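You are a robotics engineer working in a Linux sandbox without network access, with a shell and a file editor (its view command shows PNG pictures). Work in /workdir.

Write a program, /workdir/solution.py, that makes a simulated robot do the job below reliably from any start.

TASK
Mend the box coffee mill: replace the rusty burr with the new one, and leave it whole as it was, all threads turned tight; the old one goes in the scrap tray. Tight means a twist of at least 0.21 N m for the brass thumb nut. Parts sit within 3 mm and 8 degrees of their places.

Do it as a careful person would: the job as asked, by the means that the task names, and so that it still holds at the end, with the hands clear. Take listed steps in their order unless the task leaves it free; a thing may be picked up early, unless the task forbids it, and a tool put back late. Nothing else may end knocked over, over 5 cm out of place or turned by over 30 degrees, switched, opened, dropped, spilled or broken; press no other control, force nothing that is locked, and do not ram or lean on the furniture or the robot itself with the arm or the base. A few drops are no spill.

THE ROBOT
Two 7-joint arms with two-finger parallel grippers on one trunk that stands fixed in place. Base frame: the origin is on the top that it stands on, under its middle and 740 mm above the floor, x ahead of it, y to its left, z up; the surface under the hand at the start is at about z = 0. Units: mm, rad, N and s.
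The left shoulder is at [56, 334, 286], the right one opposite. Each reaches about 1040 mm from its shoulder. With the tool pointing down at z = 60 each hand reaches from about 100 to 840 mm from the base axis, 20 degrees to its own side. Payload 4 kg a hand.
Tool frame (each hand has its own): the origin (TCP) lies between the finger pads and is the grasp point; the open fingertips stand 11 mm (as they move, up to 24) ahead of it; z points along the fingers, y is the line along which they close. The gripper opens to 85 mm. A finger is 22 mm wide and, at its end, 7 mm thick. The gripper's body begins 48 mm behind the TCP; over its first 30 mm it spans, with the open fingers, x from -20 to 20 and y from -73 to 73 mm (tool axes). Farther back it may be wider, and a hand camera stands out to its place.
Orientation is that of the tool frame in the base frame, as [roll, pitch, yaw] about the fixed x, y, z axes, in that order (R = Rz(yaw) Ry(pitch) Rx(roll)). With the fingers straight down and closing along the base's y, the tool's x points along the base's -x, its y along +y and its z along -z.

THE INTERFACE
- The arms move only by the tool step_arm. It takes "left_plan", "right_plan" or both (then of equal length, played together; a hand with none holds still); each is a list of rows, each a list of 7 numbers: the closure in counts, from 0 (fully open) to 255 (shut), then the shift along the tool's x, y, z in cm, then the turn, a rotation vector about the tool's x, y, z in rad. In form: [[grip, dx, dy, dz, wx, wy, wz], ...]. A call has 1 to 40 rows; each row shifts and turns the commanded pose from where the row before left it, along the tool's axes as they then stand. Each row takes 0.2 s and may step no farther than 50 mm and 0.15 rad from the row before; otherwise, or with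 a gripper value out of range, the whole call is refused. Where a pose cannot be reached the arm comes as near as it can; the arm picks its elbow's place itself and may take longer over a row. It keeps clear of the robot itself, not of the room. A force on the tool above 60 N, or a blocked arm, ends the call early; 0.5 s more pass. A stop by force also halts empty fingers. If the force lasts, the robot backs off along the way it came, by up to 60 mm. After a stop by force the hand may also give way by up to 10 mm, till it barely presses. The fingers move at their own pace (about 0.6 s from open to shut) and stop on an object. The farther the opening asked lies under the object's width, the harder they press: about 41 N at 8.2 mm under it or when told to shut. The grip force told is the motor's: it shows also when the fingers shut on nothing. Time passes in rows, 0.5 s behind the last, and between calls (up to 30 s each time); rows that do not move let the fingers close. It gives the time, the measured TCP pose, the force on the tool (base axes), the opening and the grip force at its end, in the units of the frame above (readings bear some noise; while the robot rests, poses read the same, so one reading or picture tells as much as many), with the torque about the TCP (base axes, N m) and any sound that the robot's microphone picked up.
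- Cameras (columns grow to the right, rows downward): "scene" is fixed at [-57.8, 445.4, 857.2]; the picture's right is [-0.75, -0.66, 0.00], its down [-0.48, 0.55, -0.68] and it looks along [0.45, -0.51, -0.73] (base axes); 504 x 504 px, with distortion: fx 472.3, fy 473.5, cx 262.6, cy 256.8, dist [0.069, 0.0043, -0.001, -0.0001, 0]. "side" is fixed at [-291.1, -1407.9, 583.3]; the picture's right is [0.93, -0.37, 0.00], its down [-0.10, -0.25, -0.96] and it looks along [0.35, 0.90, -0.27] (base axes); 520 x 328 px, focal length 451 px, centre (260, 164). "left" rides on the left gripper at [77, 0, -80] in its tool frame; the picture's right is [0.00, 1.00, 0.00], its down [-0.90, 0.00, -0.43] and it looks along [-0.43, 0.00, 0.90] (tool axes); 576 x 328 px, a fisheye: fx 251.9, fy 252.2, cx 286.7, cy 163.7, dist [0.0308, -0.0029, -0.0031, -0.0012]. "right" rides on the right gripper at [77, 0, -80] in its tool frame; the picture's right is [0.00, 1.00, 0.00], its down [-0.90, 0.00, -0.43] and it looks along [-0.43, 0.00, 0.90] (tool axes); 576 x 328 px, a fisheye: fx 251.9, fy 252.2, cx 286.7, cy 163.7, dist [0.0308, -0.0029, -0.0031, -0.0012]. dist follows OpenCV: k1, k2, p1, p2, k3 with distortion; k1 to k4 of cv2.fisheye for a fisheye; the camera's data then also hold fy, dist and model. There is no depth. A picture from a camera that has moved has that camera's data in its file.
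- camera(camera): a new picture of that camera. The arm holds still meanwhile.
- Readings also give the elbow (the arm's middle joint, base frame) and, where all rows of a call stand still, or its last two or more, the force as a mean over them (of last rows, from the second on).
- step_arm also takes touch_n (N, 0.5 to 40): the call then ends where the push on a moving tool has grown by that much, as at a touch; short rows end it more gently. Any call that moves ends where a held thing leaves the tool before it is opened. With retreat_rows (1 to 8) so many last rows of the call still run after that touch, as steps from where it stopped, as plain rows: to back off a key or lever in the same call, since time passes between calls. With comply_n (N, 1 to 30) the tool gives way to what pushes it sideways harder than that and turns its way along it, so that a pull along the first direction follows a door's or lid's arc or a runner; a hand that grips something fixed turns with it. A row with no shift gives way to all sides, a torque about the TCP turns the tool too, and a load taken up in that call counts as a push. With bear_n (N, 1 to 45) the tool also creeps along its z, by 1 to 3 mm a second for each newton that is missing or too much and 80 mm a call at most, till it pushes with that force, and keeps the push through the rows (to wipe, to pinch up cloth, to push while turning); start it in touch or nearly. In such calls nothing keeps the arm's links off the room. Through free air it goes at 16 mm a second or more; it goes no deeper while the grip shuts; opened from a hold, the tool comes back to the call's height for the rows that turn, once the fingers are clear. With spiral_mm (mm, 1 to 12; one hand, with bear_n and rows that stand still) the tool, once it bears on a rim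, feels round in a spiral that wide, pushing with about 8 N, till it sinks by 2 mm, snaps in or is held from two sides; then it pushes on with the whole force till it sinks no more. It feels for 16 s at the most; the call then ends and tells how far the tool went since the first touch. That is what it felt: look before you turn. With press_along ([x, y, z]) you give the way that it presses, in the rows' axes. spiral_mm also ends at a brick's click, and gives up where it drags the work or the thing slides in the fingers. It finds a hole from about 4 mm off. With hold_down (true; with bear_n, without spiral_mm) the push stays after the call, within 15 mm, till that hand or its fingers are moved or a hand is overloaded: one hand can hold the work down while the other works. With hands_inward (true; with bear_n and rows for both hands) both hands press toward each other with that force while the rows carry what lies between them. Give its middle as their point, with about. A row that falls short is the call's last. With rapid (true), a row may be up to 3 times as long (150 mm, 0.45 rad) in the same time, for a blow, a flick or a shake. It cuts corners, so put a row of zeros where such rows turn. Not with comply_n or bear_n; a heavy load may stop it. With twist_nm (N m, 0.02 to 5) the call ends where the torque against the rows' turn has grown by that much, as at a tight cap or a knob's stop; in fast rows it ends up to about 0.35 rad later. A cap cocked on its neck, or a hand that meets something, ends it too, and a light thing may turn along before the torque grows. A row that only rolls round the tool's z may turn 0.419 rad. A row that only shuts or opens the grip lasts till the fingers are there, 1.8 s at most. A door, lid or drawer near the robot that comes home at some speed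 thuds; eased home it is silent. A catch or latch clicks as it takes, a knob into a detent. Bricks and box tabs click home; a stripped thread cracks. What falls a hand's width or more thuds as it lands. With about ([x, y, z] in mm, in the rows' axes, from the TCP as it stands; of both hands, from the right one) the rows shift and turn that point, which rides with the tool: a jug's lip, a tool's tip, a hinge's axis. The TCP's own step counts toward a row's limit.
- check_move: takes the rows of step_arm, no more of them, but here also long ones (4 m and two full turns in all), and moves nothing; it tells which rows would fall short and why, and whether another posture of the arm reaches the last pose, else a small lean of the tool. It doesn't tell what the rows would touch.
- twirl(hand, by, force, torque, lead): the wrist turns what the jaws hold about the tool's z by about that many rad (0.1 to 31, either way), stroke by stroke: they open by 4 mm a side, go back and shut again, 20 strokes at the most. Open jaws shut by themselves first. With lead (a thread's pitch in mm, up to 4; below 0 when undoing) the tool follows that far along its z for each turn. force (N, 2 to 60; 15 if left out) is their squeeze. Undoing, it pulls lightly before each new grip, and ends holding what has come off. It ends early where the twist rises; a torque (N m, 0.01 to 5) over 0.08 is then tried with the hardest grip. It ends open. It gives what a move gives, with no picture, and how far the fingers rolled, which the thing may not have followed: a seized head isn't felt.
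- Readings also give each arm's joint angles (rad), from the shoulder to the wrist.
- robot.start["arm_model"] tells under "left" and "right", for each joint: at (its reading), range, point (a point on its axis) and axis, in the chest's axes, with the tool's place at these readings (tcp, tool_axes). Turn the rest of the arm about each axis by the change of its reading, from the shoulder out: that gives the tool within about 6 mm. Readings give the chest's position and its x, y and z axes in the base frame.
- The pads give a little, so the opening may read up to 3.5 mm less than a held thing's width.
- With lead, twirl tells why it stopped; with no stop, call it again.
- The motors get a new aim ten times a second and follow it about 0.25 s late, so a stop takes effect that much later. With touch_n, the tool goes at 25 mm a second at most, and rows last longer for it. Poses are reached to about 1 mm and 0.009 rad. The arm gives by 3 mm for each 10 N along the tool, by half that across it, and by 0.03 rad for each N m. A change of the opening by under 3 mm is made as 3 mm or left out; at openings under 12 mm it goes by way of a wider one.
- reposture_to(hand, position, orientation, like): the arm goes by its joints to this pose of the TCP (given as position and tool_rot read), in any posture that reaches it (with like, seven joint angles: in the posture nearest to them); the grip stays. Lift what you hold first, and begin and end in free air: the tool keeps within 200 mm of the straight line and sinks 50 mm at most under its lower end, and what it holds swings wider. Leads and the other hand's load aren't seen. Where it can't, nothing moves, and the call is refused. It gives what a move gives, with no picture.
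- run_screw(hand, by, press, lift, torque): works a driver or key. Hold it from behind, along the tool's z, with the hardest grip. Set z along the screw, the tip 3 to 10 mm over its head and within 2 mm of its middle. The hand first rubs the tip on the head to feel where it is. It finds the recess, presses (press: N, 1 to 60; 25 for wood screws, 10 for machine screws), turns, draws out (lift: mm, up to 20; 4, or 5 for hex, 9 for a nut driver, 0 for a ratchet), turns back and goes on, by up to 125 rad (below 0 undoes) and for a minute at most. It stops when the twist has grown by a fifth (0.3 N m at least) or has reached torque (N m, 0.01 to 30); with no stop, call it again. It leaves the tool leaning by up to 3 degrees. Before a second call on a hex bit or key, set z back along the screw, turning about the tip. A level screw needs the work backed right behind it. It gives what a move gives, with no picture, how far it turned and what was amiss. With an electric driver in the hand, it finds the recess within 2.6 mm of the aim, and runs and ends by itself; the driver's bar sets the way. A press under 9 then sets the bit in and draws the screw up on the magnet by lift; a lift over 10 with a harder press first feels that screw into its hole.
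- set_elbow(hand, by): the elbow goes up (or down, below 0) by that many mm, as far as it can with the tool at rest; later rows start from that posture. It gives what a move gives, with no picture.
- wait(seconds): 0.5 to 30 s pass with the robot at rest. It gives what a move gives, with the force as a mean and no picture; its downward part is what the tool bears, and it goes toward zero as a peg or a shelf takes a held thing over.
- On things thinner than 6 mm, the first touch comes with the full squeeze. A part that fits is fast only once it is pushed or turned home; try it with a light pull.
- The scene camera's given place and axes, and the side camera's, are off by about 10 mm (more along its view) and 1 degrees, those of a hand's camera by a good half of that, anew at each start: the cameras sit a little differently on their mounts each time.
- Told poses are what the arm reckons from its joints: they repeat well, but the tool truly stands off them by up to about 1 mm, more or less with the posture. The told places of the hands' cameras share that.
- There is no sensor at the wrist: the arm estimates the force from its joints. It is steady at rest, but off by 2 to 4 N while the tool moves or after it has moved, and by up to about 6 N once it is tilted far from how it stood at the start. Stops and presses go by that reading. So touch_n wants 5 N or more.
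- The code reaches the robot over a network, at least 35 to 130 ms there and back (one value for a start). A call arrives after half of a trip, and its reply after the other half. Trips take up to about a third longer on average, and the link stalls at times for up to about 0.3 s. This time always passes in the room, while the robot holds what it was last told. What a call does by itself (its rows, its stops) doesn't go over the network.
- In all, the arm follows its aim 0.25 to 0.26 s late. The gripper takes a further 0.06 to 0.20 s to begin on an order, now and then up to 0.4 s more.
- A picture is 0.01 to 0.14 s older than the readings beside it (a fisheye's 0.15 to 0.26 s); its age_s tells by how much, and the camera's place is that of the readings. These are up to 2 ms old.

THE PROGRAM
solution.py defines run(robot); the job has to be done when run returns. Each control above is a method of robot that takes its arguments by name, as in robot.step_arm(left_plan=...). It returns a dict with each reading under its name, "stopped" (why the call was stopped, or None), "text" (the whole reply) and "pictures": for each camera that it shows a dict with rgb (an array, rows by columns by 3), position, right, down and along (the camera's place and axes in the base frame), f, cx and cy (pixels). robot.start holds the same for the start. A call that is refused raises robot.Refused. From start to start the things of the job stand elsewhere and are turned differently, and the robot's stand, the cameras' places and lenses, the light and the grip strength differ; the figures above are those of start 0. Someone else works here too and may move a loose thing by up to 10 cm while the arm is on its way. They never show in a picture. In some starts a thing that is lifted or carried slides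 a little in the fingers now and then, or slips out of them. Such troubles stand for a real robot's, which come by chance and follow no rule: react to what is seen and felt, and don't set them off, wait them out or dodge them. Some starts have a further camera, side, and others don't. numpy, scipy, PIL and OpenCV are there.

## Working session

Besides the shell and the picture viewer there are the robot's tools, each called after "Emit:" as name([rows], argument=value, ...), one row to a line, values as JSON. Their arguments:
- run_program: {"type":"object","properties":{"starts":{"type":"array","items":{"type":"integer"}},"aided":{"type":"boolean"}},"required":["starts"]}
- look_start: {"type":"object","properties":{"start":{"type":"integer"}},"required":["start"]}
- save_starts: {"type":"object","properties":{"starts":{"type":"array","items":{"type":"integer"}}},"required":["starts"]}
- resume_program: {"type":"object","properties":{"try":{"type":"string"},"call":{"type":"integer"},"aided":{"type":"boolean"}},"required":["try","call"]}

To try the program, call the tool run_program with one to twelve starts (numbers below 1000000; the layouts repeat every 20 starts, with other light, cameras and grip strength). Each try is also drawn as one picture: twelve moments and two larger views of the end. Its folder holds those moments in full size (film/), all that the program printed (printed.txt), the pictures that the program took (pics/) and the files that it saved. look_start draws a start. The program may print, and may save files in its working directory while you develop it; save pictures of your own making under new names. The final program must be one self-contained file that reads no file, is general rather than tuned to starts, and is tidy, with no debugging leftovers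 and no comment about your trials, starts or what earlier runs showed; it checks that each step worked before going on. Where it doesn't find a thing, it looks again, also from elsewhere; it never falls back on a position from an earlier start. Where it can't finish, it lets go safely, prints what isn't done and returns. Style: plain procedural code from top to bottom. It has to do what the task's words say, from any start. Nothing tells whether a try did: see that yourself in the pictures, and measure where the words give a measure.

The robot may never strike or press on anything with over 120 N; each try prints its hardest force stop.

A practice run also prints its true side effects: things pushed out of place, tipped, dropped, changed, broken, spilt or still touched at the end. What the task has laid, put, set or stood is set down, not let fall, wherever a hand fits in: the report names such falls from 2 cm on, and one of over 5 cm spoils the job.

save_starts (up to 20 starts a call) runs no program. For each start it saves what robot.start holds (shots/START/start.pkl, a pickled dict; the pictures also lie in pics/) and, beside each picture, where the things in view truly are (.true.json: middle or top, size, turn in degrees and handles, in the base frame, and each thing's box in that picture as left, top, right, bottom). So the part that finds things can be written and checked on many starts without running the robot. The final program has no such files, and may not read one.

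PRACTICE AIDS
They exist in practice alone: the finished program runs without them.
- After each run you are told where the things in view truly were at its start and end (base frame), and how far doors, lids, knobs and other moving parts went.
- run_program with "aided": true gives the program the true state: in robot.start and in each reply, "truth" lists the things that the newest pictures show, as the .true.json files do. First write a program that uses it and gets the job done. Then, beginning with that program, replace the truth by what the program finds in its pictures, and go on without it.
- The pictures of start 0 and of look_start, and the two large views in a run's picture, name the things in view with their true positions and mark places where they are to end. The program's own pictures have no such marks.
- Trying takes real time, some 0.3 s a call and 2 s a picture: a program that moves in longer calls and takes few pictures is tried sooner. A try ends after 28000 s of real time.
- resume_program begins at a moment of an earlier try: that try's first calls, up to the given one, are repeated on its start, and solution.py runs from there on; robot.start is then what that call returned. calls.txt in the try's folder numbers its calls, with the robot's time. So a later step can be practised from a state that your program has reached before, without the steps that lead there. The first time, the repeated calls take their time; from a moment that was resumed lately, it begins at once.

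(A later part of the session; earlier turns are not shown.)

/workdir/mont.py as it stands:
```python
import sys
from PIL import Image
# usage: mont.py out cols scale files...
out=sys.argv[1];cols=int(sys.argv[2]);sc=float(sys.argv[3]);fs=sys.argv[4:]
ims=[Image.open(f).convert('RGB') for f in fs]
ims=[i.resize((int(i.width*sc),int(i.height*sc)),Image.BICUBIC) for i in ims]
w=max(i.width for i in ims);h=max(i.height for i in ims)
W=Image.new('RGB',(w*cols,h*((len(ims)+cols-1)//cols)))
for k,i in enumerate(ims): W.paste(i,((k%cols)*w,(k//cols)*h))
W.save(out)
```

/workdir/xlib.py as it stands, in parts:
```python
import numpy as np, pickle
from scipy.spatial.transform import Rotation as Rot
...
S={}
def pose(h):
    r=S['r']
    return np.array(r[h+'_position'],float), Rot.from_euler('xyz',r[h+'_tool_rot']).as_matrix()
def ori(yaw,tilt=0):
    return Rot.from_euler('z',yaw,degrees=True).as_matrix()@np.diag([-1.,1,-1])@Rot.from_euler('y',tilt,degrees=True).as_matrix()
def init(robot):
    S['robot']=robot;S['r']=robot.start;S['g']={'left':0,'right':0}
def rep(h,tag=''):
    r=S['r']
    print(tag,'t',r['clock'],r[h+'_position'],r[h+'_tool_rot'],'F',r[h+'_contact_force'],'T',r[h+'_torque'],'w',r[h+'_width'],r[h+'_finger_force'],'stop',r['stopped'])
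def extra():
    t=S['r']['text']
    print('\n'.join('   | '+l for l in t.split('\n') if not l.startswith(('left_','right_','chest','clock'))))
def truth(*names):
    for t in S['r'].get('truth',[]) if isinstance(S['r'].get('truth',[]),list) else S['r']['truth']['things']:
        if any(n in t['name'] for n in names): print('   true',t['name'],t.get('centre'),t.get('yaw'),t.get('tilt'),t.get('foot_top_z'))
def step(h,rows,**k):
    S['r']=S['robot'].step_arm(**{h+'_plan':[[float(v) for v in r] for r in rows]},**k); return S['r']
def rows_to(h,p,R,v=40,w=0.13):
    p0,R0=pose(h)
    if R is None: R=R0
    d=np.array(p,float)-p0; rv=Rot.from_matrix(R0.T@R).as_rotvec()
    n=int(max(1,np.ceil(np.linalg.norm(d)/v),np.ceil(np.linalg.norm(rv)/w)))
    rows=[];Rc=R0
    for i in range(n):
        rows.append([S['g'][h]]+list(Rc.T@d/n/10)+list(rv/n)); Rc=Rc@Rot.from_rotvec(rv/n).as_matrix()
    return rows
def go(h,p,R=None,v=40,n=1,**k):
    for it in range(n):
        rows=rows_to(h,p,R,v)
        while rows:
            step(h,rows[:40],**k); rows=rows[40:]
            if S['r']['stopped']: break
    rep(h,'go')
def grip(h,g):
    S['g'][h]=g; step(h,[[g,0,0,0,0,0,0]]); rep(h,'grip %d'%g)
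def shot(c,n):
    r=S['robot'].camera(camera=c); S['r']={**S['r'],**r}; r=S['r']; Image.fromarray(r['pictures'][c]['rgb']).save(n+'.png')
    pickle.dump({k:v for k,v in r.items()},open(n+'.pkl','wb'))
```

View /tmp/a.png

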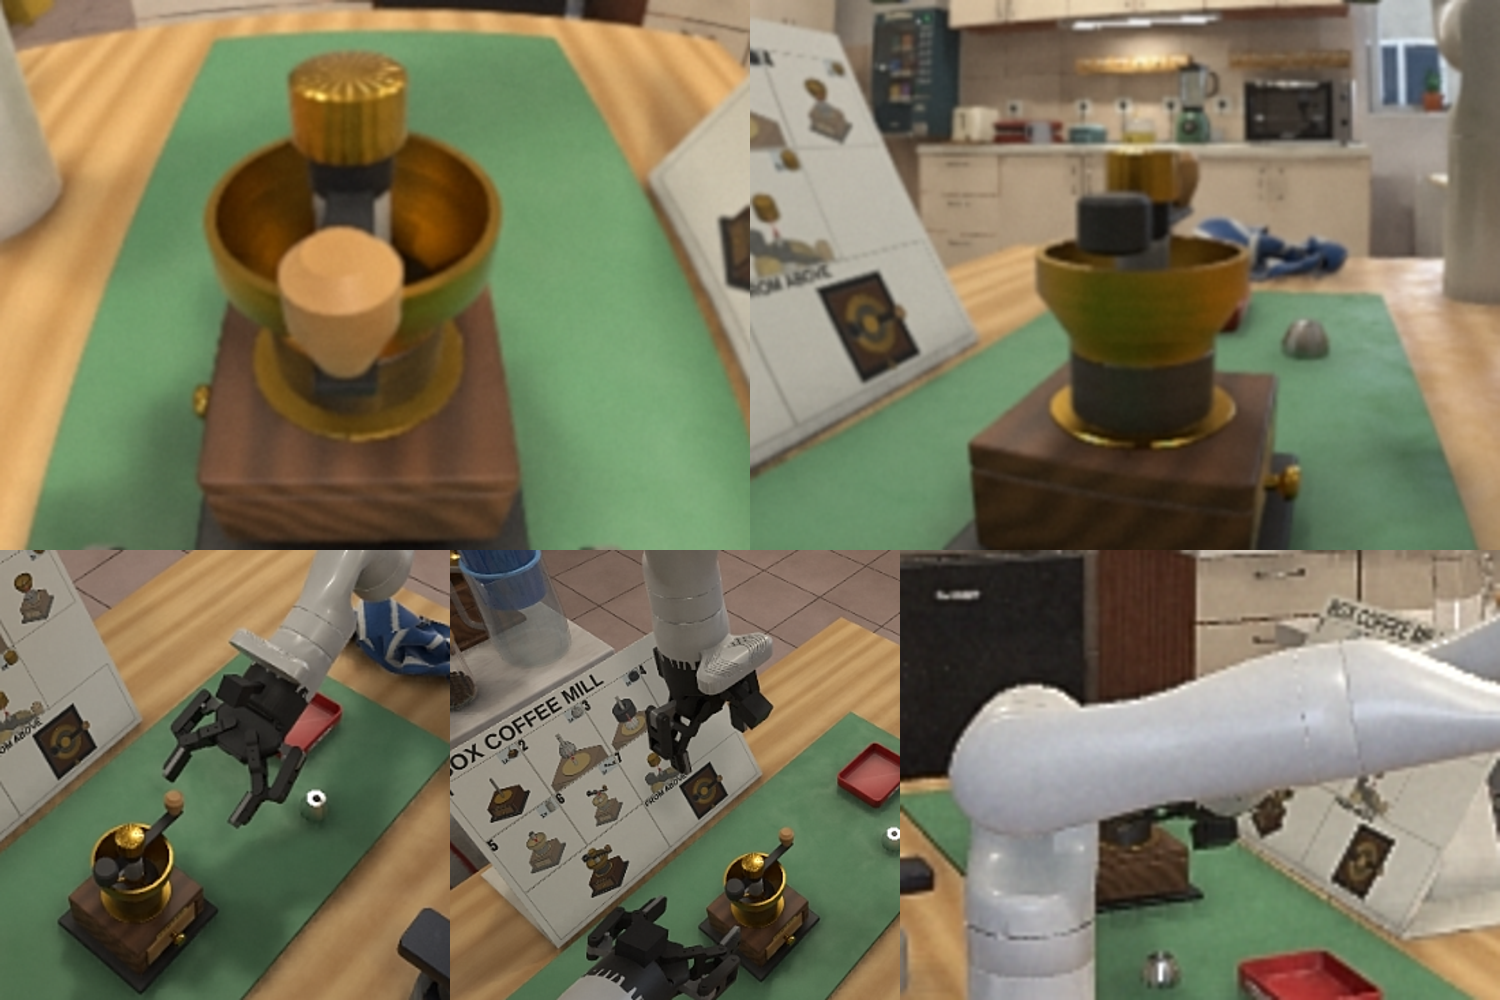

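```bash
cd /workdir; python3 - <<'E'
s=open('xlib.py').read()
s=s.replace("""S['g']={'left':0,'right':0}""","""S['g']={'left':0,'right':0}; S['c']={h:pose(h) for h in S['g']}""")
s=s.replace("""**k); return S['r']""","""**k)
    p,R=S['c'][h]
    for r in rows:
        p=p+R@np.array(r[1:4])*10; R=R@Rot.from_rotvec(r[4:7]).as_matrix()
    S['c'][h]=(p,R)
    if S['r']['stopped'] or 'bear_n' in k or 'comply_n' in k or 'out of reach' in S['r']['text']:
        S['c'][h]=pose(h); extra()
    return S['r']
def call(name,h,**k):
    S['r']=getattr(S['robot'],name)(hand=h,**k); S['c'][h]=pose(h); rep(h,name); extra()
def cnt(w): return int(round((85.2-w)*3))""")
s=s.replace("""    p0,R0=pose(h)
    if R is None""","""    p0,R0=S['c'][h]
    if R is None""")
open('xlib.py','w').write(s)
E
cat > e.py <<'E'
def run(robot):
    init(robot)
    go('left',[451,400,355],ori(0))
    h='right'
    go(h,[315,130,260],ori(-90,0))
    grip(h,cnt(45))
    go(h,[315,130,178],ori(-90,0),v=20); shot(h,'n0'); truth('nut','crank','body')
    grip(h,cnt(24));shot(h,'n1'); truth('nut','crank','body')
    for i in range(6):
        call('twirl',h,by=-6.28,lead=-1.5,force=20); print({k:v for k,v in S['r'].items() if not k.startswith(('left','right','text','truth','chest'))})
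        shot(h,'t%d'%i); truth('nut','crank','body')
        if S['r'][h+'_finger_force']>5: break
E
cat xlib.py e.py > solution.py
```

```text
(no output)
```

Emit:
run_program(starts=[0], aided=true)

```text
start 0: the program ran to its end; ended at 254 s after 19 calls; force stops 0; side effects: none; picture: runs/005_start0/film.png
truly, at the start (base frame, mm): new burr middle [254.0, -111.0, 20.0], turned -8.0 degrees; grinding ring middle [315.0, 130.0, 79.0], turned -90.0 degrees; brass hopper middle [315.0, 130.0, 110.0], turned -90.0 degrees; spacer sleeve middle [315.0, 130.0, 118.0], turned -90.0 degrees; crank handle middle [315.0, 116.0, 149.0], turned -90.0 degrees; brass thumb nut middle [315.0, 130.0, 157.0], turned -90.0 degrees; rusty burr middle [315.0, 130.0, 78.0], turned -90.0 degrees; scrap tray inside top [355.0, -200.0, 12.0], turned -90.0 degrees; scrap tray middle [355.0, -200.0, 20.0], turned -90.0 degrees; box coffee mill leaflet middle [606.0, 127.0, 133.0], turned -89.0 degrees; box mill body middle [315.0, 130.0, 84.0], turned -90.0 degrees; box mill drawer middle [308.0, 130.0, 31.0], slid to 0.0 (shut 0.0, open 60.0); green board middle [335.0, 130.0, 4.0], turned -90.0 degrees; blue napkin middle [334.0, -421.0, 25.0], its own corners [[350.0, -389.0, 1.0], [444.0, -429.0, 1.0], [366.0, -370.0, 36.0], [214.0, -402.0, 30.0]], 18% lying open
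truly, at the end (base frame, mm): new burr middle [254.0, -111.0, 20.0], turned -8.0 degrees; grinding ring middle [314.0, 130.0, 79.0], turned -90.0 degrees; brass hopper middle [314.0, 130.0, 110.0], turned -90.0 degrees; spacer sleeve middle [314.0, 130.0, 118.0], turned -90.0 degrees; crank handle middle [314.0, 116.0, 148.0], turned -91.0 degrees; brass thumb nut middle [315.0, 130.0, 164.0], turned -91.0 degrees; rusty burr middle [314.0, 130.0, 78.0], turned -90.0 degrees; scrap tray inside top [355.0, -200.0, 12.0], turned -90.0 degrees; box mill body middle [315.0, 130.0, 84.0], turned -90.0 degrees; box mill drawer middle [308.0, 130.0, 31.0], slid to 0.0 (shut 0.0, open 60.0); green board middle [335.0, 130.0, 4.0], turned -90.0 degrees; box coffee mill leaflet middle [606.0, 127.0, 133.0], turned -89.0 degrees; scrap tray middle [355.0, -200.0, 20.0], turned -90.0 degrees
truly, parts that move: box mill drawer slides from 0 (shut) to 60 (open) mm: 0 at the start, 0 to 0 on the way, 0 at the end
, 'strokes': 4, 'pictures': {}}
   true crank handle [315.0, 116.0, 148.0] -90.0 2 [131.0, 165.0]
   true brass thumb nut [315.0, 130.0, 158.0] -91.0 0 [149.0, 167.0]
   true box mill body [315.0, 130.0, 84.0] -90.0 0 [8.0, 160.0]
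twirl t 88.5 [315.3, 130.0, 180.5] [-3.119, 0.005, 1.564] F [0.9, -0.2, -0.6] T [-0.12, 0.15, 0.05] w 41.9 0.0 stop None
   | fingers rolled: -6.283
   | strokes: 4
{'stopped': None, 'clock': 88.5, 'fingers rolled': -6.283, 'strokes': 4, 'pictures': {}}
   true crank handle [315.0, 116.0, 148.0] -90.0 2 [131.0, 166.0]
   true brass thumb nut [315.0, 130.0, 159.0] -91.0 0 [150.0, 168.0]
   true box mill body [315.0, 130.0, 84.0] -90.0 0 [8.0, 160.0]
twirl t 129.9 [315.2, 130.4, 181.6] [-3.121, 0.003, 1.567] F [1.6, -0.8, -1.0] T [-0.1, 0.2, 0.05] w 41.9 0.0 stop None
   | fingers rolled: -6.283
   | strokes: 4
{'stopped': None, 'clock': 129.9, 'fingers rolled': -6.283, 'strokes': 4, 'pictures': {}}
   true crank handle [315.0, 116.0, 148.0] -90.0 3 [131.0, 166.0]
   true brass thumb nut [315.0, 130.0, 160.0] -90.0 0 [151.0, 169.0]
   true box mill body [315.0, 130.0, 84.0] -90.0 0 [8.0, 160.0]
twirl t 171.4 [315.1, 130.4, 183.0] [-3.122, 0.005, 1.565] F [0.6, 0.1, -0.1] T [-0.26, 0.13, 0.09] w 41.9 0.0 stop None
   | fingers rolled: -6.283
   | strokes: 4
{'stopped': None, 'clock': 171.4, 'fingers rolled': -6.283, 'strokes': 4, 'pictures': {}}
   true crank handle [314.0, 116.0, 148.0] -90.0 3 [130.0, 166.0]
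   true brass thumb nut [315.0, 130.0, 162.0] -91.0 0 [153.0, 171.0]
   true box mill body [315.0, 130.0, 84.0] -90.0 0 [8.0, 160.0]
twirl t 212.6 [315.2, 130.0, 184.3] [-3.124, 0.009, 1.564] F [0.5, 0.2, -0.5] T [-0.25, 0.22, -0.14] w 41.9 0.1 stop None
   | fingers rolled: -6.283
   | strokes: 4
{'stopped': None, 'clock': 212.6, 'fingers rolled': -6.283, 'strokes': 4, 'pictures': {}}
   true crank handle [314.0, 116.0, 148.0] -91.0 3 [130.0, 167.0]
   true brass thumb nut [315.0, 130.0, 163.0] -91.0 0 [154.0, 172.0]
   true box mill body [315.0, 130.0, 84.0] -90.0 0 [8.0, 160.0]
twirl t 254.0 [315.1, 130.3, 185.2] [-3.124, 0.011, 1.565] F [2.1, -0.3, -1.7] T [-0.09, 0.3, 0.03] w 41.9 0.1 stop None
   | fingers rolled: -6.283
   | strokes: 4
{'stopped': None, 'clock': 254.0, 'fingers rolled': -6.283, 'strokes': 4, 'pictures': {}}
   true crank handle [314.0, 116.0, 148.0] -91.0 3 [130.0, 167.0]
   true brass thumb nut [315.0, 130.0, 164.0] -91.0 0 [155.0, 173.0]
   true box mill body [315.0, 130.0, 84.0] -90.0 0 [8.0, 160.0]
```

```bash
cd /workdir; cut -c1-330 runs/005*/printed.txt
```

```text
go t 1.2 [450.8, 400.1, 355.6] [-3.138, 0.0, 3.142] F [-0.9, -1.7, -0.2] T [0.32, -0.15, -0.1] w 85.2 0.0 stop None
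go t 4.6 [314.5, 130.3, 260.0] [-3.142, -0.002, 1.573] F [2.0, 0.3, -0.6] T [-0.24, 0.3, -0.01] w 85.2 0.1 stop None
grip 121 t 5.8 [314.5, 129.8, 259.9] [-3.142, 0.0, 1.573] F [1.7, 0.6, -0.4] T [-0.35, 0.27, -0.01] w 45.3 0.0 stop None
go t 7.3 [314.7, 130.0, 178.0] [-3.142, 0.0, 1.573] F [1.7, 0.3, 0.8] T [-0.21, 0.44, -0.1] w 45.3 0.0 stop None
   true crank handle [315.0, 116.0, 149.0] -90.0 0 [134.0, 164.0]
   true brass thumb nut [315.0, 130.0, 157.0] -90.0 0 [148.0, 166.0]
   true box mill body [315.0, 130.0, 84.0] -90.0 0 [8.0, 160.0]
grip 184 t 8.5 [314.9, 129.8, 177.8] [3.14, 0.0, 1.573] F [2.1, 0.3, 0.9] T [-0.14, 0.33, -0.14] w 27.9 17.4 stop None
   true crank handle [315.0, 116.0, 149.0] -90.0 0 [134.0, 164.0]
   true brass thumb nut [315.0, 130.0, 157.0] -90.0 0 [148.0, 166.0]
   true box mill body [315.0, 130.0, 84.0] -90.0 0 [8.0, 160.0]
twirl t 48.2 [314.9, 130.0, 179.2] [-3.136, 0.005, 1.562] F [1.1, -0.1, 0.1] T [-0.09, 0.48, 0.07] w 41.9 0.1 stop None
   | fingers rolled: -6.283
   | strokes: 4
{'stopped': None, 'clock': 48.2, 'fingers rolled': -6.283, 'strokes': 4, 'pictures': {}}
   true crank handle [315.0, 116.0, 148.0] -90.0 2 [131.0, 165.0]
   true brass thumb nut [315.0, 130.0, 158.0] -91.0 0 [149.0, 167.0]
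   true box mill body [315.0, 130.0, 84.0] -90.0 0 [8.0, 160.0]
twirl t 88.5 [315.3, 130.0, 180.5] [-3.119, 0.005, 1.564] F [0.9, -0.2, -0.6] T [-0.12, 0.15, 0.05] w 41.9 0.0 stop None
   | fingers rolled: -6.283
   | strokes: 4
{'stopped': None, 'clock': 88.5, 'fingers rolled': -6.283, 'strokes': 4, 'pictures': {}}
   true crank handle [315.0, 116.0, 148.0] -90.0 2 [131.0, 166.0]
   true brass thumb nut [315.0, 130.0, 159.0] -91.0 0 [150.0, 168.0]
   true box mill body [315.0, 130.0, 84.0] -90.0 0 [8.0, 160.0]
twirl t 129.9 [315.2, 130.4, 181.6] [-3.121, 0.003, 1.567] F [1.6, -0.8, -1.0] T [-0.1, 0.2, 0.05] w 41.9 0.0 stop None
   | fingers rolled: -6.283
   | strokes: 4
{'stopped': None, 'clock': 129.9, 'fingers rolled': -6.283, 'strokes': 4, 'pictures': {}}
   true crank handle [315.0, 116.0, 148.0] -90.0 3 [131.0, 166.0]
   true brass thumb nut [315.0, 130.0, 160.0] -90.0 0 [151.0, 169.0]
   true box mill body [315.0, 130.0, 84.0] -90.0 0 [8.0, 160.0]
twirl t 171.4 [315.1, 130.4, 183.0] [-3.122, 0.005, 1.565] F [0.6, 0.1, -0.1] T [-0.26, 0.13, 0.09] w 41.9 0.0 stop None
   | fingers rolled: -6.283
   | strokes: 4
{'stopped': None, 'clock': 171.4, 'fingers rolled': -6.283, 'strokes': 4, 'pictures': {}}
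   true crank handle [314.0, 116.0, 148.0] -90.0 3 [130.0, 166.0]
   true brass thumb nut [315.0, 130.0, 162.0] -91.0 0 [153.0, 171.0]
   true box mill body [315.0, 130.0, 84.0] -90.0 0 [8.0, 160.0]
twirl t 212.6 [315.2, 130.0, 184.3] [-3.124, 0.009, 1.564] F [0.5, 0.2, -0.5] T [-0.25, 0.22, -0.14] w 41.9 0.1 stop None
   | fingers rolled: -6.283
   | strokes: 4
{'stopped': None, 'clock': 212.6, 'fingers rolled': -6.283, 'strokes': 4, 'pictures': {}}
   true crank handle [314.0, 116.0, 148.0] -91.0 3 [130.0, 167.0]
   true brass thumb nut [315.0, 130.0, 163.0] -91.0 0 [154.0, 172.0]
   true box mill body [315.0, 130.0, 84.0] -90.0 0 [8.0, 160.0]
twirl t 254.0 [315.1, 130.3, 185.2] [-3.124, 0.011, 1.565] F [2.1, -0.3, -1.7] T [-0.09, 0.3, 0.03] w 41.9 0.1 stop None
   | fingers rolled: -6.283
   | strokes: 4
{'stopped': None, 'clock': 254.0, 'fingers rolled': -6.283, 'strokes': 4, 'pictures': {}}
   true crank handle [314.0, 116.0, 148.0] -91.0 3 [130.0, 167.0]
   true brass thumb nut [315.0, 130.0, 164.0] -91.0 0 [155.0, 173.0]
   true box mill body [315.0, 130.0, 84.0] -90.0 0 [8.0, 160.0]
```

```bash
cd /workdir; cat > e.py <<'E'
def run(robot):
    init(robot)
    print(robot.start.keys())
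    h='right'
    S['r']=robot.wait(seconds=0.5); S['c']={h:pose(h) for h in S['g']}
    for i in range(10):
        call('twirl',h,by=-3.14,lead=-1.25,force=20); print({k:v for k,v in S['r'].items() if not k.startswith(('left','right','text','truth','chest'))})
        shot(h,'t%d'%i); truth('nut')
        if S['r'][h+'_finger_force']>5: break
    S['g'][h]=cnt(20)
    p,R=pose(h)
    go(h,p+[0,0,30],v=10); shot(h,'up');truth('nut')
E
cat xlib.py e.py > solution.py; tail -3 runs/005*/calls.txt
```

```text
17 212.7 s camera
18 254.0 s twirl
19 254.1 s camera
```

Emit:
resume_program(try="005_start0", call=18, aided=true)

```text
start 0: the program ran to its end; ended at 435 s after 13 calls; force stops 0; side effects: none; picture: runs/006_start0/film.png
truly, at the start (base frame, mm): new burr middle [254.0, -111.0, 20.0], turned -8.0 degrees; grinding ring middle [315.0, 130.0, 79.0], turned -90.0 degrees; brass hopper middle [315.0, 130.0, 110.0], turned -90.0 degrees; spacer sleeve middle [315.0, 130.0, 118.0], turned -90.0 degrees; crank handle middle [315.0, 116.0, 149.0], turned -90.0 degrees; brass thumb nut middle [315.0, 130.0, 157.0], turned -90.0 degrees; rusty burr middle [315.0, 130.0, 78.0], turned -90.0 degrees; scrap tray inside top [355.0, -200.0, 12.0], turned -90.0 degrees; scrap tray middle [355.0, -200.0, 20.0], turned -90.0 degrees; box coffee mill leaflet middle [606.0, 127.0, 133.0], turned -89.0 degrees; box mill body middle [315.0, 130.0, 84.0], turned -90.0 degrees; box mill drawer middle [308.0, 130.0, 31.0], slid to 0.0 (shut 0.0, open 60.0); green board middle [335.0, 130.0, 4.0], turned -90.0 degrees; blue napkin middle [334.0, -421.0, 25.0], its own corners [[350.0, -389.0, 1.0], [444.0, -429.0, 1.0], [366.0, -370.0, 36.0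], [214.0, -402.0, 30.0]], 18% lying open
truly, at the end (base frame, mm): new burr middle [254.0, -111.0, 20.0], turned -8.0 degrees; grinding ring middle [331.0, 127.0, 79.0], turned -30.0 degrees; brass hopper middle [331.0, 127.0, 110.0], turned -30.0 degrees; spacer sleeve middle [331.0, 127.0, 118.0], turned -30.0 degrees; crank handle middle [343.0, 120.0, 148.0], turned -32.0 degrees; brass thumb nut middle [331.0, 127.0, 164.0], turned 120.0 degrees; rusty burr middle [331.0, 127.0, 78.0], turned -29.0 degrees; scrap tray inside top [355.0, -200.0, 12.0], turned -90.0 degrees; box mill body middle [331.0, 127.0, 84.0], turned -28.0 degrees; box mill drawer middle [328.0, 121.0, 31.0], slid to 0.0 (shut 0.0, open 60.0); green board middle [335.0, 130.0, 4.0], turned -90.0 degrees; box coffee mill leaflet middle [606.0, 127.0, 133.0], turned -89.0 degrees; scrap tray middle [355.0, -200.0, 20.0], turned -90.0 degrees
truly, parts that move: box mill drawer slides from 0 (shut) to 60 (open) mm: 0 at the start, 0 to 0 on the way, 0 at the end
'clock', 'left_position', 'left_tool_rot', 'left_contact_force', 'left_mean force', 'left_torque', 'left_width', 'left_finger_force', 'left_joint angles', 'left_elbow', 'right_position', 'right_tool_rot', 'right_contact_force', 'right_mean force', 'right_torque', 'right_width', 'right_finger_force', 'right_joint angles', 'right_elbow', 'chest position', 'chest axes', 'fingers rolled', 'strokes', 'truth', 'pictures', 'arm_model'])
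twirl t 285.6 [315.3, 130.3, 186.0] [-3.119, 0.01, 1.536] F [1.1, 0.0, -0.3] T [-0.07, 0.16, 0.09] w 41.9 0.0 stop None
   | fingers rolled: -3.124
   | strokes: 3
{'stopped': None, 'clock': 285.6, 'fingers rolled': -3.124, 'strokes': 3, 'pictures': {}}
   true brass thumb nut [315.0, 130.0, 164.0] 81.0 0 [155.0, 173.0]
twirl t 329.6 [315.8, 127.3, 187.1] [-3.122, 0.015, 1.499] F [2.5, 0.3, 0.7] T [-0.26, 0.4, -0.02] w 41.9 0.1 stop it turns too hard, or the strokes slip, at about 0.82 N m
   | fingers rolled: -2.985
   | strokes: 6
   | stopped: it turns too hard, or the strokes slip, at about 0.82 N m
{'stopped': 'it turns too hard, or the strokes slip, at about 0.82 N m', 'clock': 329.6, 'fingers rolled': -2.985, 'strokes': 6, 'pictures': {}}
   true brass thumb nut [315.0, 128.0, 164.0] 89.0 0 [155.0, 173.0]
twirl t 358.7 [315.1, 125.2, 189.4] [-3.134, -0.043, -2.614] F [0.7, 0.4, 0.1] T [-0.01, 0.45, 0.02] w 41.9 0.0 stop None
   | fingers rolled: -3.142
   | strokes: 4
{'stopped': None, 'clock': 358.7, 'fingers rolled': -3.142, 'strokes': 4, 'pictures': {}}
   true brass thumb nut [321.0, 128.0, 164.0] 52.0 0 [155.0, 173.0]
twirl t 398.5 [322.9, 125.7, 191.6] [-3.093, -0.054, -2.99] F [1.8, 0.1, -1.0] T [-0.15, 0.49, -0.04] w 41.5 0.1 stop None
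   | fingers rolled: -3.142
   | strokes: 4
{'stopped': None, 'clock': 398.5, 'fingers rolled': -3.142, 'strokes': 4, 'pictures': {}}
   true brass thumb nut [331.0, 126.0, 164.0] 115.0 0 [155.0, 173.0]
twirl t 433.1 [332.6, 127.9, 197.7] [-3.095, 0.054, 1.534] F [0.5, 0.2, 0.5] T [-0.14, 0.26, -0.05] w 0.0 23.2 stop the grip shut on nothing
   | fingers rolled: -1.187
   | strokes: 3
   | stopped: the grip shut on nothing
{'stopped': 'the grip shut on nothing', 'clock': 433.1, 'fingers rolled': -1.187, 'strokes': 3, 'pictures': {}}
   true brass thumb nut [331.0, 127.0, 164.0] 120.0 0 [155.0, 173.0]
go t 434.6 [333.0, 127.7, 227.6] [-3.096, 0.052, 1.534] F [1.2, -0.1, 0.0] T [-0.2, 0.29, -0.29] w 20.1 0.1 stop None
   true brass thumb nut [331.0, 127.0, 164.0] 120.0 0 [155.0, 173.0]
```

```bash
cd /workdir; python3 mont.py /tmp/a.png 3 1 runs/005_start0/n1.png runs/005_start0/t3.png runs/005_start0/t5.png runs/006_start0/t0.png runs/006_start0/t1.png runs/006_start0/up.png; head -c 1500 runs/006*/printed.txt | head -3 | cut -c1-200; ls runs/006*/film
```

```text
dict_keys(['stopped', 'text', 'clock', 'left_position', 'left_tool_rot', 'left_contact_force', 'left_mean force', 'left_torque', 'left_width', 'left_finger_force', 'left_joint angles', 'left_elbow', '
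twirl t 285.6 [315.3, 130.3, 186.0] [-3.119, 0.01, 1.536] F [1.1, 0.0, -0.3] T [-0.07, 0.16, 0.09] w 41.9 0.0 stop None
   | fingers rolled: -3.124
00_0s.png
01_6s.png
02_48s.png
03_130s.png
04_171s.png
05_213s.png
06_254s.png
07_286s.png
08_330s.png
09_398s.png
10_433s.png
11_435s.png
```

View /tmp/a.png

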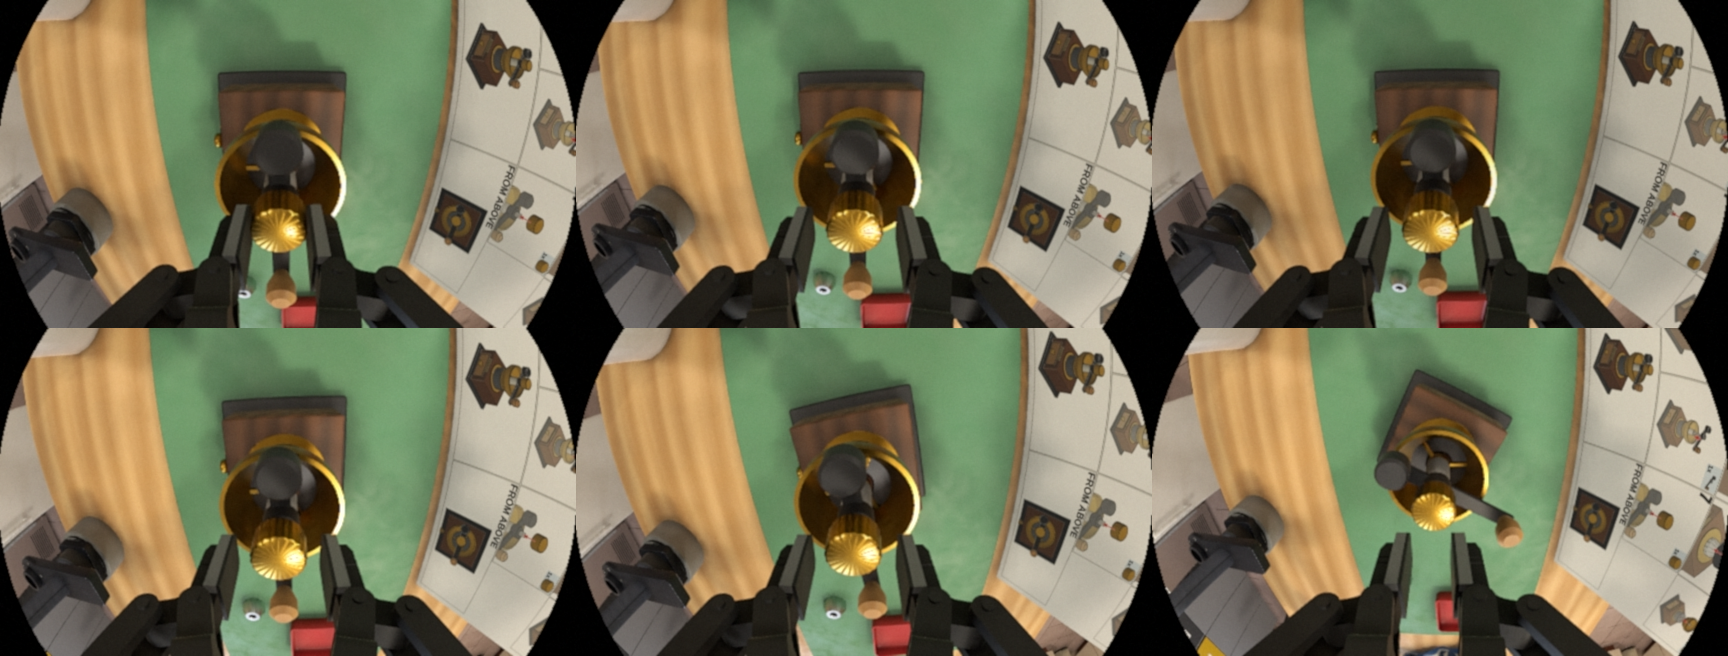

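```bash
cd /workdir; cat > e.py <<'E'
def run(robot):
    init(robot)
    h='right'
    go(h,[315,130,184],ori(-90,0))
    grip(h,cnt(22)); truth('nut','body')
    for i in range(4):
        step(h,[[S['g'][h],0,0,-0.15,0,0,0]]); rep(h,'pull')
    shot(h,'p');truth('nut','body')
    for i in range(6):
        step(h,[[S['g'][h],0,0,0,0,0,-0.3]]*2); rep(h,'turn'); extra()
        shot(h,'p%d'%i);truth('nut','body')
    for i in range(3):
        step(h,[[S['g'][h],0,0,-0.3,0,0,0]]); rep(h,'pull')
    shot(h,'q');truth('nut','body')
E
cat xlib.py e.py > solution.py
```

```text
(no output)
```

Emit:
resume_program(try="005_start0", call=18, aided=true)

```text
start 0: the program ran to its end; ended at 273 s after 23 calls; force stops 0; side effects: mill nut is still touched; picture: runs/007_start0/film.png
truly, at the start (base frame, mm): new burr middle [254.0, -111.0, 20.0], turned -8.0 degrees; grinding ring middle [315.0, 130.0, 79.0], turned -90.0 degrees; brass hopper middle [315.0, 130.0, 110.0], turned -90.0 degrees; spacer sleeve middle [315.0, 130.0, 118.0], turned -90.0 degrees; crank handle middle [315.0, 116.0, 149.0], turned -90.0 degrees; brass thumb nut middle [315.0, 130.0, 157.0], turned -90.0 degrees; rusty burr middle [315.0, 130.0, 78.0], turned -90.0 degrees; scrap tray inside top [355.0, -200.0, 12.0], turned -90.0 degrees; scrap tray middle [355.0, -200.0, 20.0], turned -90.0 degrees; box coffee mill leaflet middle [606.0, 127.0, 133.0], turned -89.0 degrees; box mill body middle [315.0, 130.0, 84.0], turned -90.0 degrees; box mill drawer middle [308.0, 130.0, 31.0], slid to 0.0 (shut 0.0, open 60.0); green board middle [335.0, 130.0, 4.0], turned -90.0 degrees; blue napkin middle [334.0, -421.0, 25.0], its own corners [[350.0, -389.0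, 1.0], [444.0, -429.0, 1.0], [366.0, -370.0, 36.0], [214.0, -402.0, 30.0]], 18% lying open
truly, at the end (base frame, mm): new burr middle [254.0, -111.0, 20.0], turned -8.0 degrees; grinding ring middle [314.0, 130.0, 79.0], turned -90.0 degrees; brass hopper middle [314.0, 130.0, 110.0], turned -90.0 degrees; spacer sleeve middle [314.0, 130.0, 118.0], turned -90.0 degrees; crank handle middle [314.0, 116.0, 148.0], turned -91.0 degrees; brass thumb nut middle [314.0, 130.0, 179.0], turned 107.0 degrees; rusty burr middle [314.0, 130.0, 78.0], turned -90.0 degrees; scrap tray inside top [355.0, -200.0, 12.0], turned -90.0 degrees; box mill body middle [315.0, 130.0, 84.0], turned -90.0 degrees; box mill drawer middle [308.0, 130.0, 31.0], slid to 0.0 (shut 0.0, open 60.0); green board middle [335.0, 130.0, 4.0], turned -90.0 degrees; box coffee mill leaflet middle [606.0, 127.0, 133.0], turned -89.0 degrees; scrap tray middle [355.0, -200.0, 20.0], turned -90.0 degrees
truly, parts that move: box mill drawer slides from 0 (shut) to 60 (open) mm: 0 at the start, 0 to 0 on the way, 0 at the end
0 0 [8.0, 160.0]
turn t 263.4 [314.2, 130.1, 189.3] [3.138, -0.002, 2.774] F [0.0, -0.1, -1.3] T [-0.2, 0.36, -0.04] w 27.9 24.4 stop None
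   | right joints allow a turn about the tool's z of: [5.585, -2.094]
   true brass thumb nut [315.0, 130.0, 169.0] -22.0 0 [160.0, 178.0]
   true box mill body [315.0, 130.0, 84.0] -90.0 0 [8.0, 160.0]
turn t 264.7 [313.9, 130.2, 188.9] [3.14, 0.0, -2.914] F [0.3, 1.3, -2.4] T [-0.28, 0.06, -0.03] w 27.9 24.3 stop None
   | right joints allow a turn about the tool's z of: [6.109, -1.571]
   true brass thumb nut [314.0, 130.0, 169.0] 12.0 0 [160.0, 178.0]
   true box mill body [315.0, 130.0, 84.0] -90.0 0 [8.0, 160.0]
turn t 266.4 [314.3, 130.3, 189.4] [3.138, 0.0, -2.312] F [1.6, 0.6, -0.3] T [-0.21, 0.4, 0.06] w 27.9 24.2 stop None
   | right joints allow a turn about the tool's z of: [6.283, -1.047]
   true brass thumb nut [315.0, 130.0, 169.0] 46.0 0 [160.0, 179.0]
   true box mill body [315.0, 130.0, 84.0] -90.0 0 [8.0, 160.0]
turn t 268.5 [314.6, 130.0, 189.7] [3.136, 0.0, -1.718] F [-0.4, 0.0, -0.9] T [-0.26, 0.1, -0.05] w 27.9 24.0 stop None
   | right joints allow a turn about the tool's z of: [6.283, -0.349]
   true brass thumb nut [315.0, 130.0, 170.0] 81.0 0 [161.0, 179.0]
   true box mill body [315.0, 130.0, 84.0] -90.0 0 [8.0, 160.0]
   | right hand out of reach, approached as far as the arm can: row 2 (row 2: joint 6, 7 at its end (1 is at the shoulder); short by 0.0 mm and 0.14 rad)
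   | right joints allow a turn about the tool's z of: [6.283, 0.0]
turn t 270.6 [314.8, 130.3, 190.1] [-3.14, -0.002, -1.259] F [0.9, 0.8, 0.2] T [-0.12, 0.19, 0.1] w 27.9 24.0 stop None
   | right hand out of reach, approached as far as the arm can: row 2 (row 2: joint 6, 7 at its end (1 is at the shoulder); short by 0.0 mm and 0.14 rad)
   | right joints allow a turn about the tool's z of: [6.283, 0.0]
   true brass thumb nut [315.0, 130.0, 170.0] 107.0 0 [161.0, 179.0]
   true box mill body [315.0, 130.0, 84.0] -90.0 0 [8.0, 160.0]
pull t 271.6 [314.8, 130.1, 193.3] [-3.14, -0.002, -1.26] F [-0.3, 0.2, 0.3] T [-0.14, -0.09, -0.06] w 27.9 23.8 stop None
pull t 272.3 [313.9, 129.6, 195.9] [-3.142, -0.002, -1.26] F [-0.2, 0.1, -1.0] T [-0.06, 0.04, -0.14] w 27.9 24.4 stop None
pull t 273.1 [314.0, 129.6, 198.8] [-3.14, -0.002, -1.26] F [0.7, 0.1, -1.6] T [0.05, 0.11, -0.2] w 27.9 23.9 stop None
   true brass thumb nut [314.0, 130.0, 179.0] 107.0 0 [169.0, 188.0]
   true box mill body [315.0, 130.0, 84.0] -90.0 0 [8.0, 160.0]
```

```bash
cd /workdir; cut -c1-200 runs/007*/printed.txt | head -24
```

```text
go t 255.3 [315.0, 130.2, 184.2] [-3.142, -0.005, 1.574] F [1.4, -0.6, -0.7] T [-0.11, 0.2, 0.11] w 85.2 0.0 stop None
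grip 190 t 257.2 [314.8, 130.2, 184.2] [-3.14, -0.005, 1.574] F [1.7, -0.6, -0.4] T [-0.06, 0.26, 0.08] w 27.9 24.3 stop None
   true brass thumb nut [315.0, 130.0, 164.0] -91.0 0 [155.0, 173.0]
   true box mill body [315.0, 130.0, 84.0] -90.0 0 [8.0, 160.0]
pull t 257.9 [314.8, 130.2, 184.2] [-3.14, -0.005, 1.574] F [2.1, -0.1, -2.6] T [-0.03, 0.25, 0.08] w 27.9 24.2 stop None
pull t 258.7 [314.8, 130.2, 184.2] [-3.14, -0.005, 1.574] F [2.4, 0.9, -7.9] T [-0.03, 0.23, 0.09] w 27.9 23.8 stop None
pull t 259.5 [314.8, 130.2, 184.2] [-3.14, -0.005, 1.574] F [2.5, 0.9, -11.5] T [-0.01, 0.25, 0.09] w 27.9 23.9 stop None
pull t 260.2 [314.8, 130.1, 184.2] [-3.14, -0.005, 1.574] F [2.7, 1.0, -15.9] T [0.0, 0.22, 0.08] w 27.9 24.4 stop None
   true brass thumb nut [315.0, 130.0, 164.0] -91.0 0 [155.0, 173.0]
   true box mill body [315.0, 130.0, 84.0] -90.0 0 [8.0, 160.0]
turn t 262.2 [314.4, 129.2, 188.9] [3.141, 0.0, 2.171] F [-0.1, -0.7, 0.1] T [0.03, 0.12, 0.04] w 27.9 24.1 stop None
   | right joints allow a turn about the tool's z of: [4.887, -2.793]
   true brass thumb nut [315.0, 129.0, 169.0] -57.0 0 [160.0, 178.0]
   true box mill body [315.0, 130.0, 84.0] -90.0 0 [8.0, 160.0]
turn t 263.4 [314.2, 130.1, 189.3] [3.138, -0.002, 2.774] F [0.0, -0.1, -1.3] T [-0.2, 0.36, -0.04] w 27.9 24.4 stop None
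   | right joints allow a turn about the tool's z of: [5.585, -2.094]
   true brass thumb nut [315.0, 130.0, 169.0] -22.0 0 [160.0, 178.0]
   true box mill body [315.0, 130.0, 84.0] -90.0 0 [8.0, 160.0]
turn t 264.7 [313.9, 130.2, 188.9] [3.14, 0.0, -2.914] F [0.3, 1.3, -2.4] T [-0.28, 0.06, -0.03] w 27.9 24.3 stop None
   | right joints allow a turn about the tool's z of: [6.109, -1.571]
   true brass thumb nut [314.0, 130.0, 169.0] 12.0 0 [160.0, 178.0]
   true box mill body [315.0, 130.0, 84.0] -90.0 0 [8.0, 160.0]
turn t 266.4 [314.3, 130.3, 189.4] [3.138, 0.0, -2.312] F [1.6, 0.6, -0.3] T [-0.21, 0.4, 0.06] w 27.9 24.2 stop None
   | right joints allow a turn about the tool's z of: [6.283, -1.047]
```

```bash
cd /workdir; tail -2 runs/007*/calls.txt; python3 - <<'E'
s=open('xlib.py').read()
s=s.replace("import numpy as np, pickle","import numpy as np, pickle, time\nT0=time.time()")
s=s.replace("print(tag,'t',r['clock'],","print(tag,'rt%.0f'%(time.time()-T0),'t',r['clock'],")
s=s.replace("if not l.startswith(('left_','right_','chest','clock'))","if not l.startswith(('left_','right_','chest','clock','right joints','left joints'))")
open('xlib.py','w').write(s)
E
cat > e.py <<'E'
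def run(robot):
    init(robot)
    h='right'; S['g'][h]=cnt(22)
    def put(x,y,z,R,w):
        go(h,[x,y,240],R); go(h,[x,y,z+6],R); go(h,[x,y,z-6],R,v=3,touch_n=5); grip(h,cnt(w)); go(h,[x,y,z+60],R); 
    go(h,[315,130,240],None)
    go(h,[315,130,240],ori(-90))
    go(h,[315,130,240],ori(0))
    put(420,-60,8+29,ori(0),45); shot(h,'nut');truth('nut')
    go(h,[315,130,240],ori(0)); go(h,[315,130,190],ori(0)); shot(h,'c0')
    go(h,[315,130,162],ori(-90)) if 0 else None
    go(h,[315,130,200],ori(-90)); go(h,[315,130,160],ori(-90),v=15); grip(h,cnt(12)); shot(h,'c1'); truth('crank')
    go(h,[315,130,195],ori(-90),v=8); shot(h,'c2'); truth('crank','sleeve')
    put(330,-10,8+26,ori(-90),40); shot(h,'c3'); truth('crank')
    go(h,[315,130,240],ori(-90));go(h,[315,130,140],ori(-90),v=20); grip(h,cnt(12)); shot(h,'s1'); truth('sleeve')
    go(h,[315,130,205],ori(-90),v=10); shot(h,'s2'); truth('sleeve')
    put(420,10,8+38,ori(-90),40); shot(h,'s3'); truth('sleeve')
    go(h,[315,130,240],ori(-90)); grip(h,0); go(h,[315,130,128],ori(-90),v=20); shot(h,'h0'); grip(h,cnt(72)); shot(h,'h1'); truth('hopper')
    go(h,[315,130,205],ori(-90),v=10); shot(h,'h2'); truth('hopper','ring')
    put(380,290,8+36,ori(-90),85); shot(h,'h3'); truth('hopper')
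    go(h,[315,130,240],ori(-90)); go(h,[315,53,150],ori(-90)); shot(h,'r0')
E
cat xlib.py e.py > solution.py
```

```text
40 273.1 s step_arm
41 273.2 s camera
```

Emit:
resume_program(try="007_start0", call=40, aided=true)

```text
start 0: the program ran to its end; ended at 344 s after 53 calls; force stops 0; side effects: none; picture: runs/008_start0/film.png
truly, at the start (base frame, mm): new burr middle [254.0, -111.0, 20.0], turned -8.0 degrees; grinding ring middle [315.0, 130.0, 79.0], turned -90.0 degrees; brass hopper middle [315.0, 130.0, 110.0], turned -90.0 degrees; spacer sleeve middle [315.0, 130.0, 118.0], turned -90.0 degrees; crank handle middle [315.0, 116.0, 149.0], turned -90.0 degrees; brass thumb nut middle [315.0, 130.0, 157.0], turned -90.0 degrees; rusty burr middle [315.0, 130.0, 78.0], turned -90.0 degrees; scrap tray inside top [355.0, -200.0, 12.0], turned -90.0 degrees; scrap tray middle [355.0, -200.0, 20.0], turned -90.0 degrees; box coffee mill leaflet middle [606.0, 127.0, 133.0], turned -89.0 degrees; box mill body middle [315.0, 130.0, 84.0], turned -90.0 degrees; box mill drawer middle [308.0, 130.0, 31.0], slid to 0.0 (shut 0.0, open 60.0); green board middle [335.0, 130.0, 4.0], turned -90.0 degrees; blue napkin middle [334.0, -421.0, 25.0], its own corners [[350.0, -389.0, 1.0], [444.0, -429.0, 1.0], [366.0, -370.0, 36.0], [214.0, -402.0, 30.0]], 18% lying open
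truly, at the end (base frame, mm): new burr middle [254.0, -111.0, 20.0], turned -8.0 degrees; grinding ring middle [315.0, 130.0, 79.0], turned -90.0 degrees; brass hopper middle [380.0, 291.0, 26.0], turned -90.0 degrees; spacer sleeve middle [421.0, 10.0, 24.0], turned -90.0 degrees; crank handle middle [330.0, -23.0, 23.0], turned -91.0 degrees; brass thumb nut middle [421.0, -58.0, 17.0], turned -5.0 degrees; rusty burr middle [315.0, 130.0, 78.0], turned -90.0 degrees; scrap tray inside top [355.0, -200.0, 12.0], turned -90.0 degrees; box mill body middle [315.0, 130.0, 84.0], turned -90.0 degrees; box mill drawer middle [308.0, 130.0, 31.0], slid to 0.0 (shut 0.0, open 60.0); green board middle [335.0, 130.0, 4.0], turned -90.0 degrees; scrap tray middle [355.0, -200.0, 20.0], turned -90.0 degrees; box coffee mill leaflet middle [606.0, 127.0, 133.0], turned -89.0 degrees; grey board middle [541.0, 50.0, -221.0], turned -90.0 degrees
truly, parts that move: box mill drawer slides from 0 (shut) to 60 (open) mm: 0 at the start, 0 to 0 on the way, 0 at the end
45.2] [3.14, 0.002, 1.571] F [2.0, 0.4, -1.0] T [-0.18, 0.39, 0.02] w 39.7 0.2 stop None
go rt202 t 321.8 [419.8, 9.5, 106.1] [3.14, 0.0, 1.571] F [0.8, -0.6, -0.4] T [0.02, 0.35, 0.07] w 39.7 0.0 stop None
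   true spacer sleeve [421.0, 10.0, 24.0] -90.0 0 [8.0, 40.0]
go rt205 t 323.8 [315.0, 130.1, 240.6] [3.14, 0.0, 1.571] F [1.5, -0.8, 0.6] T [-0.05, 0.31, -0.17] w 39.7 0.0 stop None
grip 0 rt207 t 325.1 [314.8, 129.7, 240.4] [3.14, -0.002, 1.571] F [1.6, -0.7, 0.4] T [-0.01, 0.39, -0.04] w 84.9 0.1 stop None
go rt208 t 326.9 [314.7, 129.9, 128.0] [3.141, -0.002, 1.571] F [0.7, 0.9, 1.4] T [-0.26, 0.3, 0.15] w 84.9 0.1 stop None
grip 40 rt213 t 328.6 [314.6, 129.9, 128.0] [3.14, -0.002, 1.571] F [1.0, 1.1, 1.5] T [-0.33, 0.33, 0.15] w 80.0 40.5 stop None
   true brass hopper [315.0, 130.0, 110.0] -90.0 0 [92.0, 128.0]
go rt219 t 331.0 [315.0, 129.8, 204.9] [3.14, -0.002, 1.571] F [0.7, -0.4, -2.0] T [-0.09, 0.3, -0.21] w 80.0 39.6 stop None
   true grinding ring [315.0, 130.0, 79.0] -90.0 0 [66.0, 92.0]
   true brass hopper [315.0, 130.0, 187.0] -90.0 0 [169.0, 205.0]
   | right hand out of reach, approached as far as the arm can: row 5 (row 5: joint 4 at its end (1 is at the shoulder); short by 10.0 mm and 0.0 rad)
go rt225 t 334.2 [376.2, 281.1, 239.3] [3.139, -0.005, 1.571] F [2.9, -0.2, -1.5] T [-0.12, 0.4, 0.06] w 80.0 40.0 stop None
go rt228 t 336.1 [380.3, 289.9, 49.9] [-3.141, -0.001, 1.569] F [0.1, 0.5, -2.6] T [-0.18, 0.12, 0.1] w 80.0 40.0 stop None
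   | stopped in row 5 (right hand): the force on the tool changed by as much as was asked; the commanded pose now lies on the row's line, as far along as the tool got
go rt232 t 337.7 [380.0, 290.5, 44.1] [-3.141, -0.001, 1.569] F [0.3, -0.6, -0.7] T [-0.05, 0.21, -0.05] w 80.0 40.7 stop stopped in row 5 (right hand): the force on the tool changed by as much as was asked; the commanded pose now lies on the row's line, as far along as the tool got
grip 1 rt233 t 338.7 [380.0, 290.5, 44.1] [-3.141, -0.001, 1.569] F [0.4, -0.2, -0.4] T [-0.08, 0.22, -0.04] w 85.2 0.0 stop None
go rt234 t 339.8 [380.0, 289.5, 104.1] [-3.141, -0.001, 1.569] F [1.4, -1.6, 0.0] T [0.21, 0.53, 0.09] w 85.2 0.0 stop None
   true brass hopper [380.0, 291.0, 26.0] -90.0 0 [8.0, 44.0]
go rt239 t 342.5 [315.7, 130.1, 239.0] [-3.141, -0.001, 1.569] F [0.7, -0.3, 0.2] T [0.0, 0.47, 0.1] w 85.2 0.0 stop None
go rt240 t 343.7 [315.4, 52.3, 149.5] [3.14, -0.003, 1.569] F [1.5, -0.6, 0.0] T [-0.02, 0.34, -0.01] w 85.2 0.0 stop None
```

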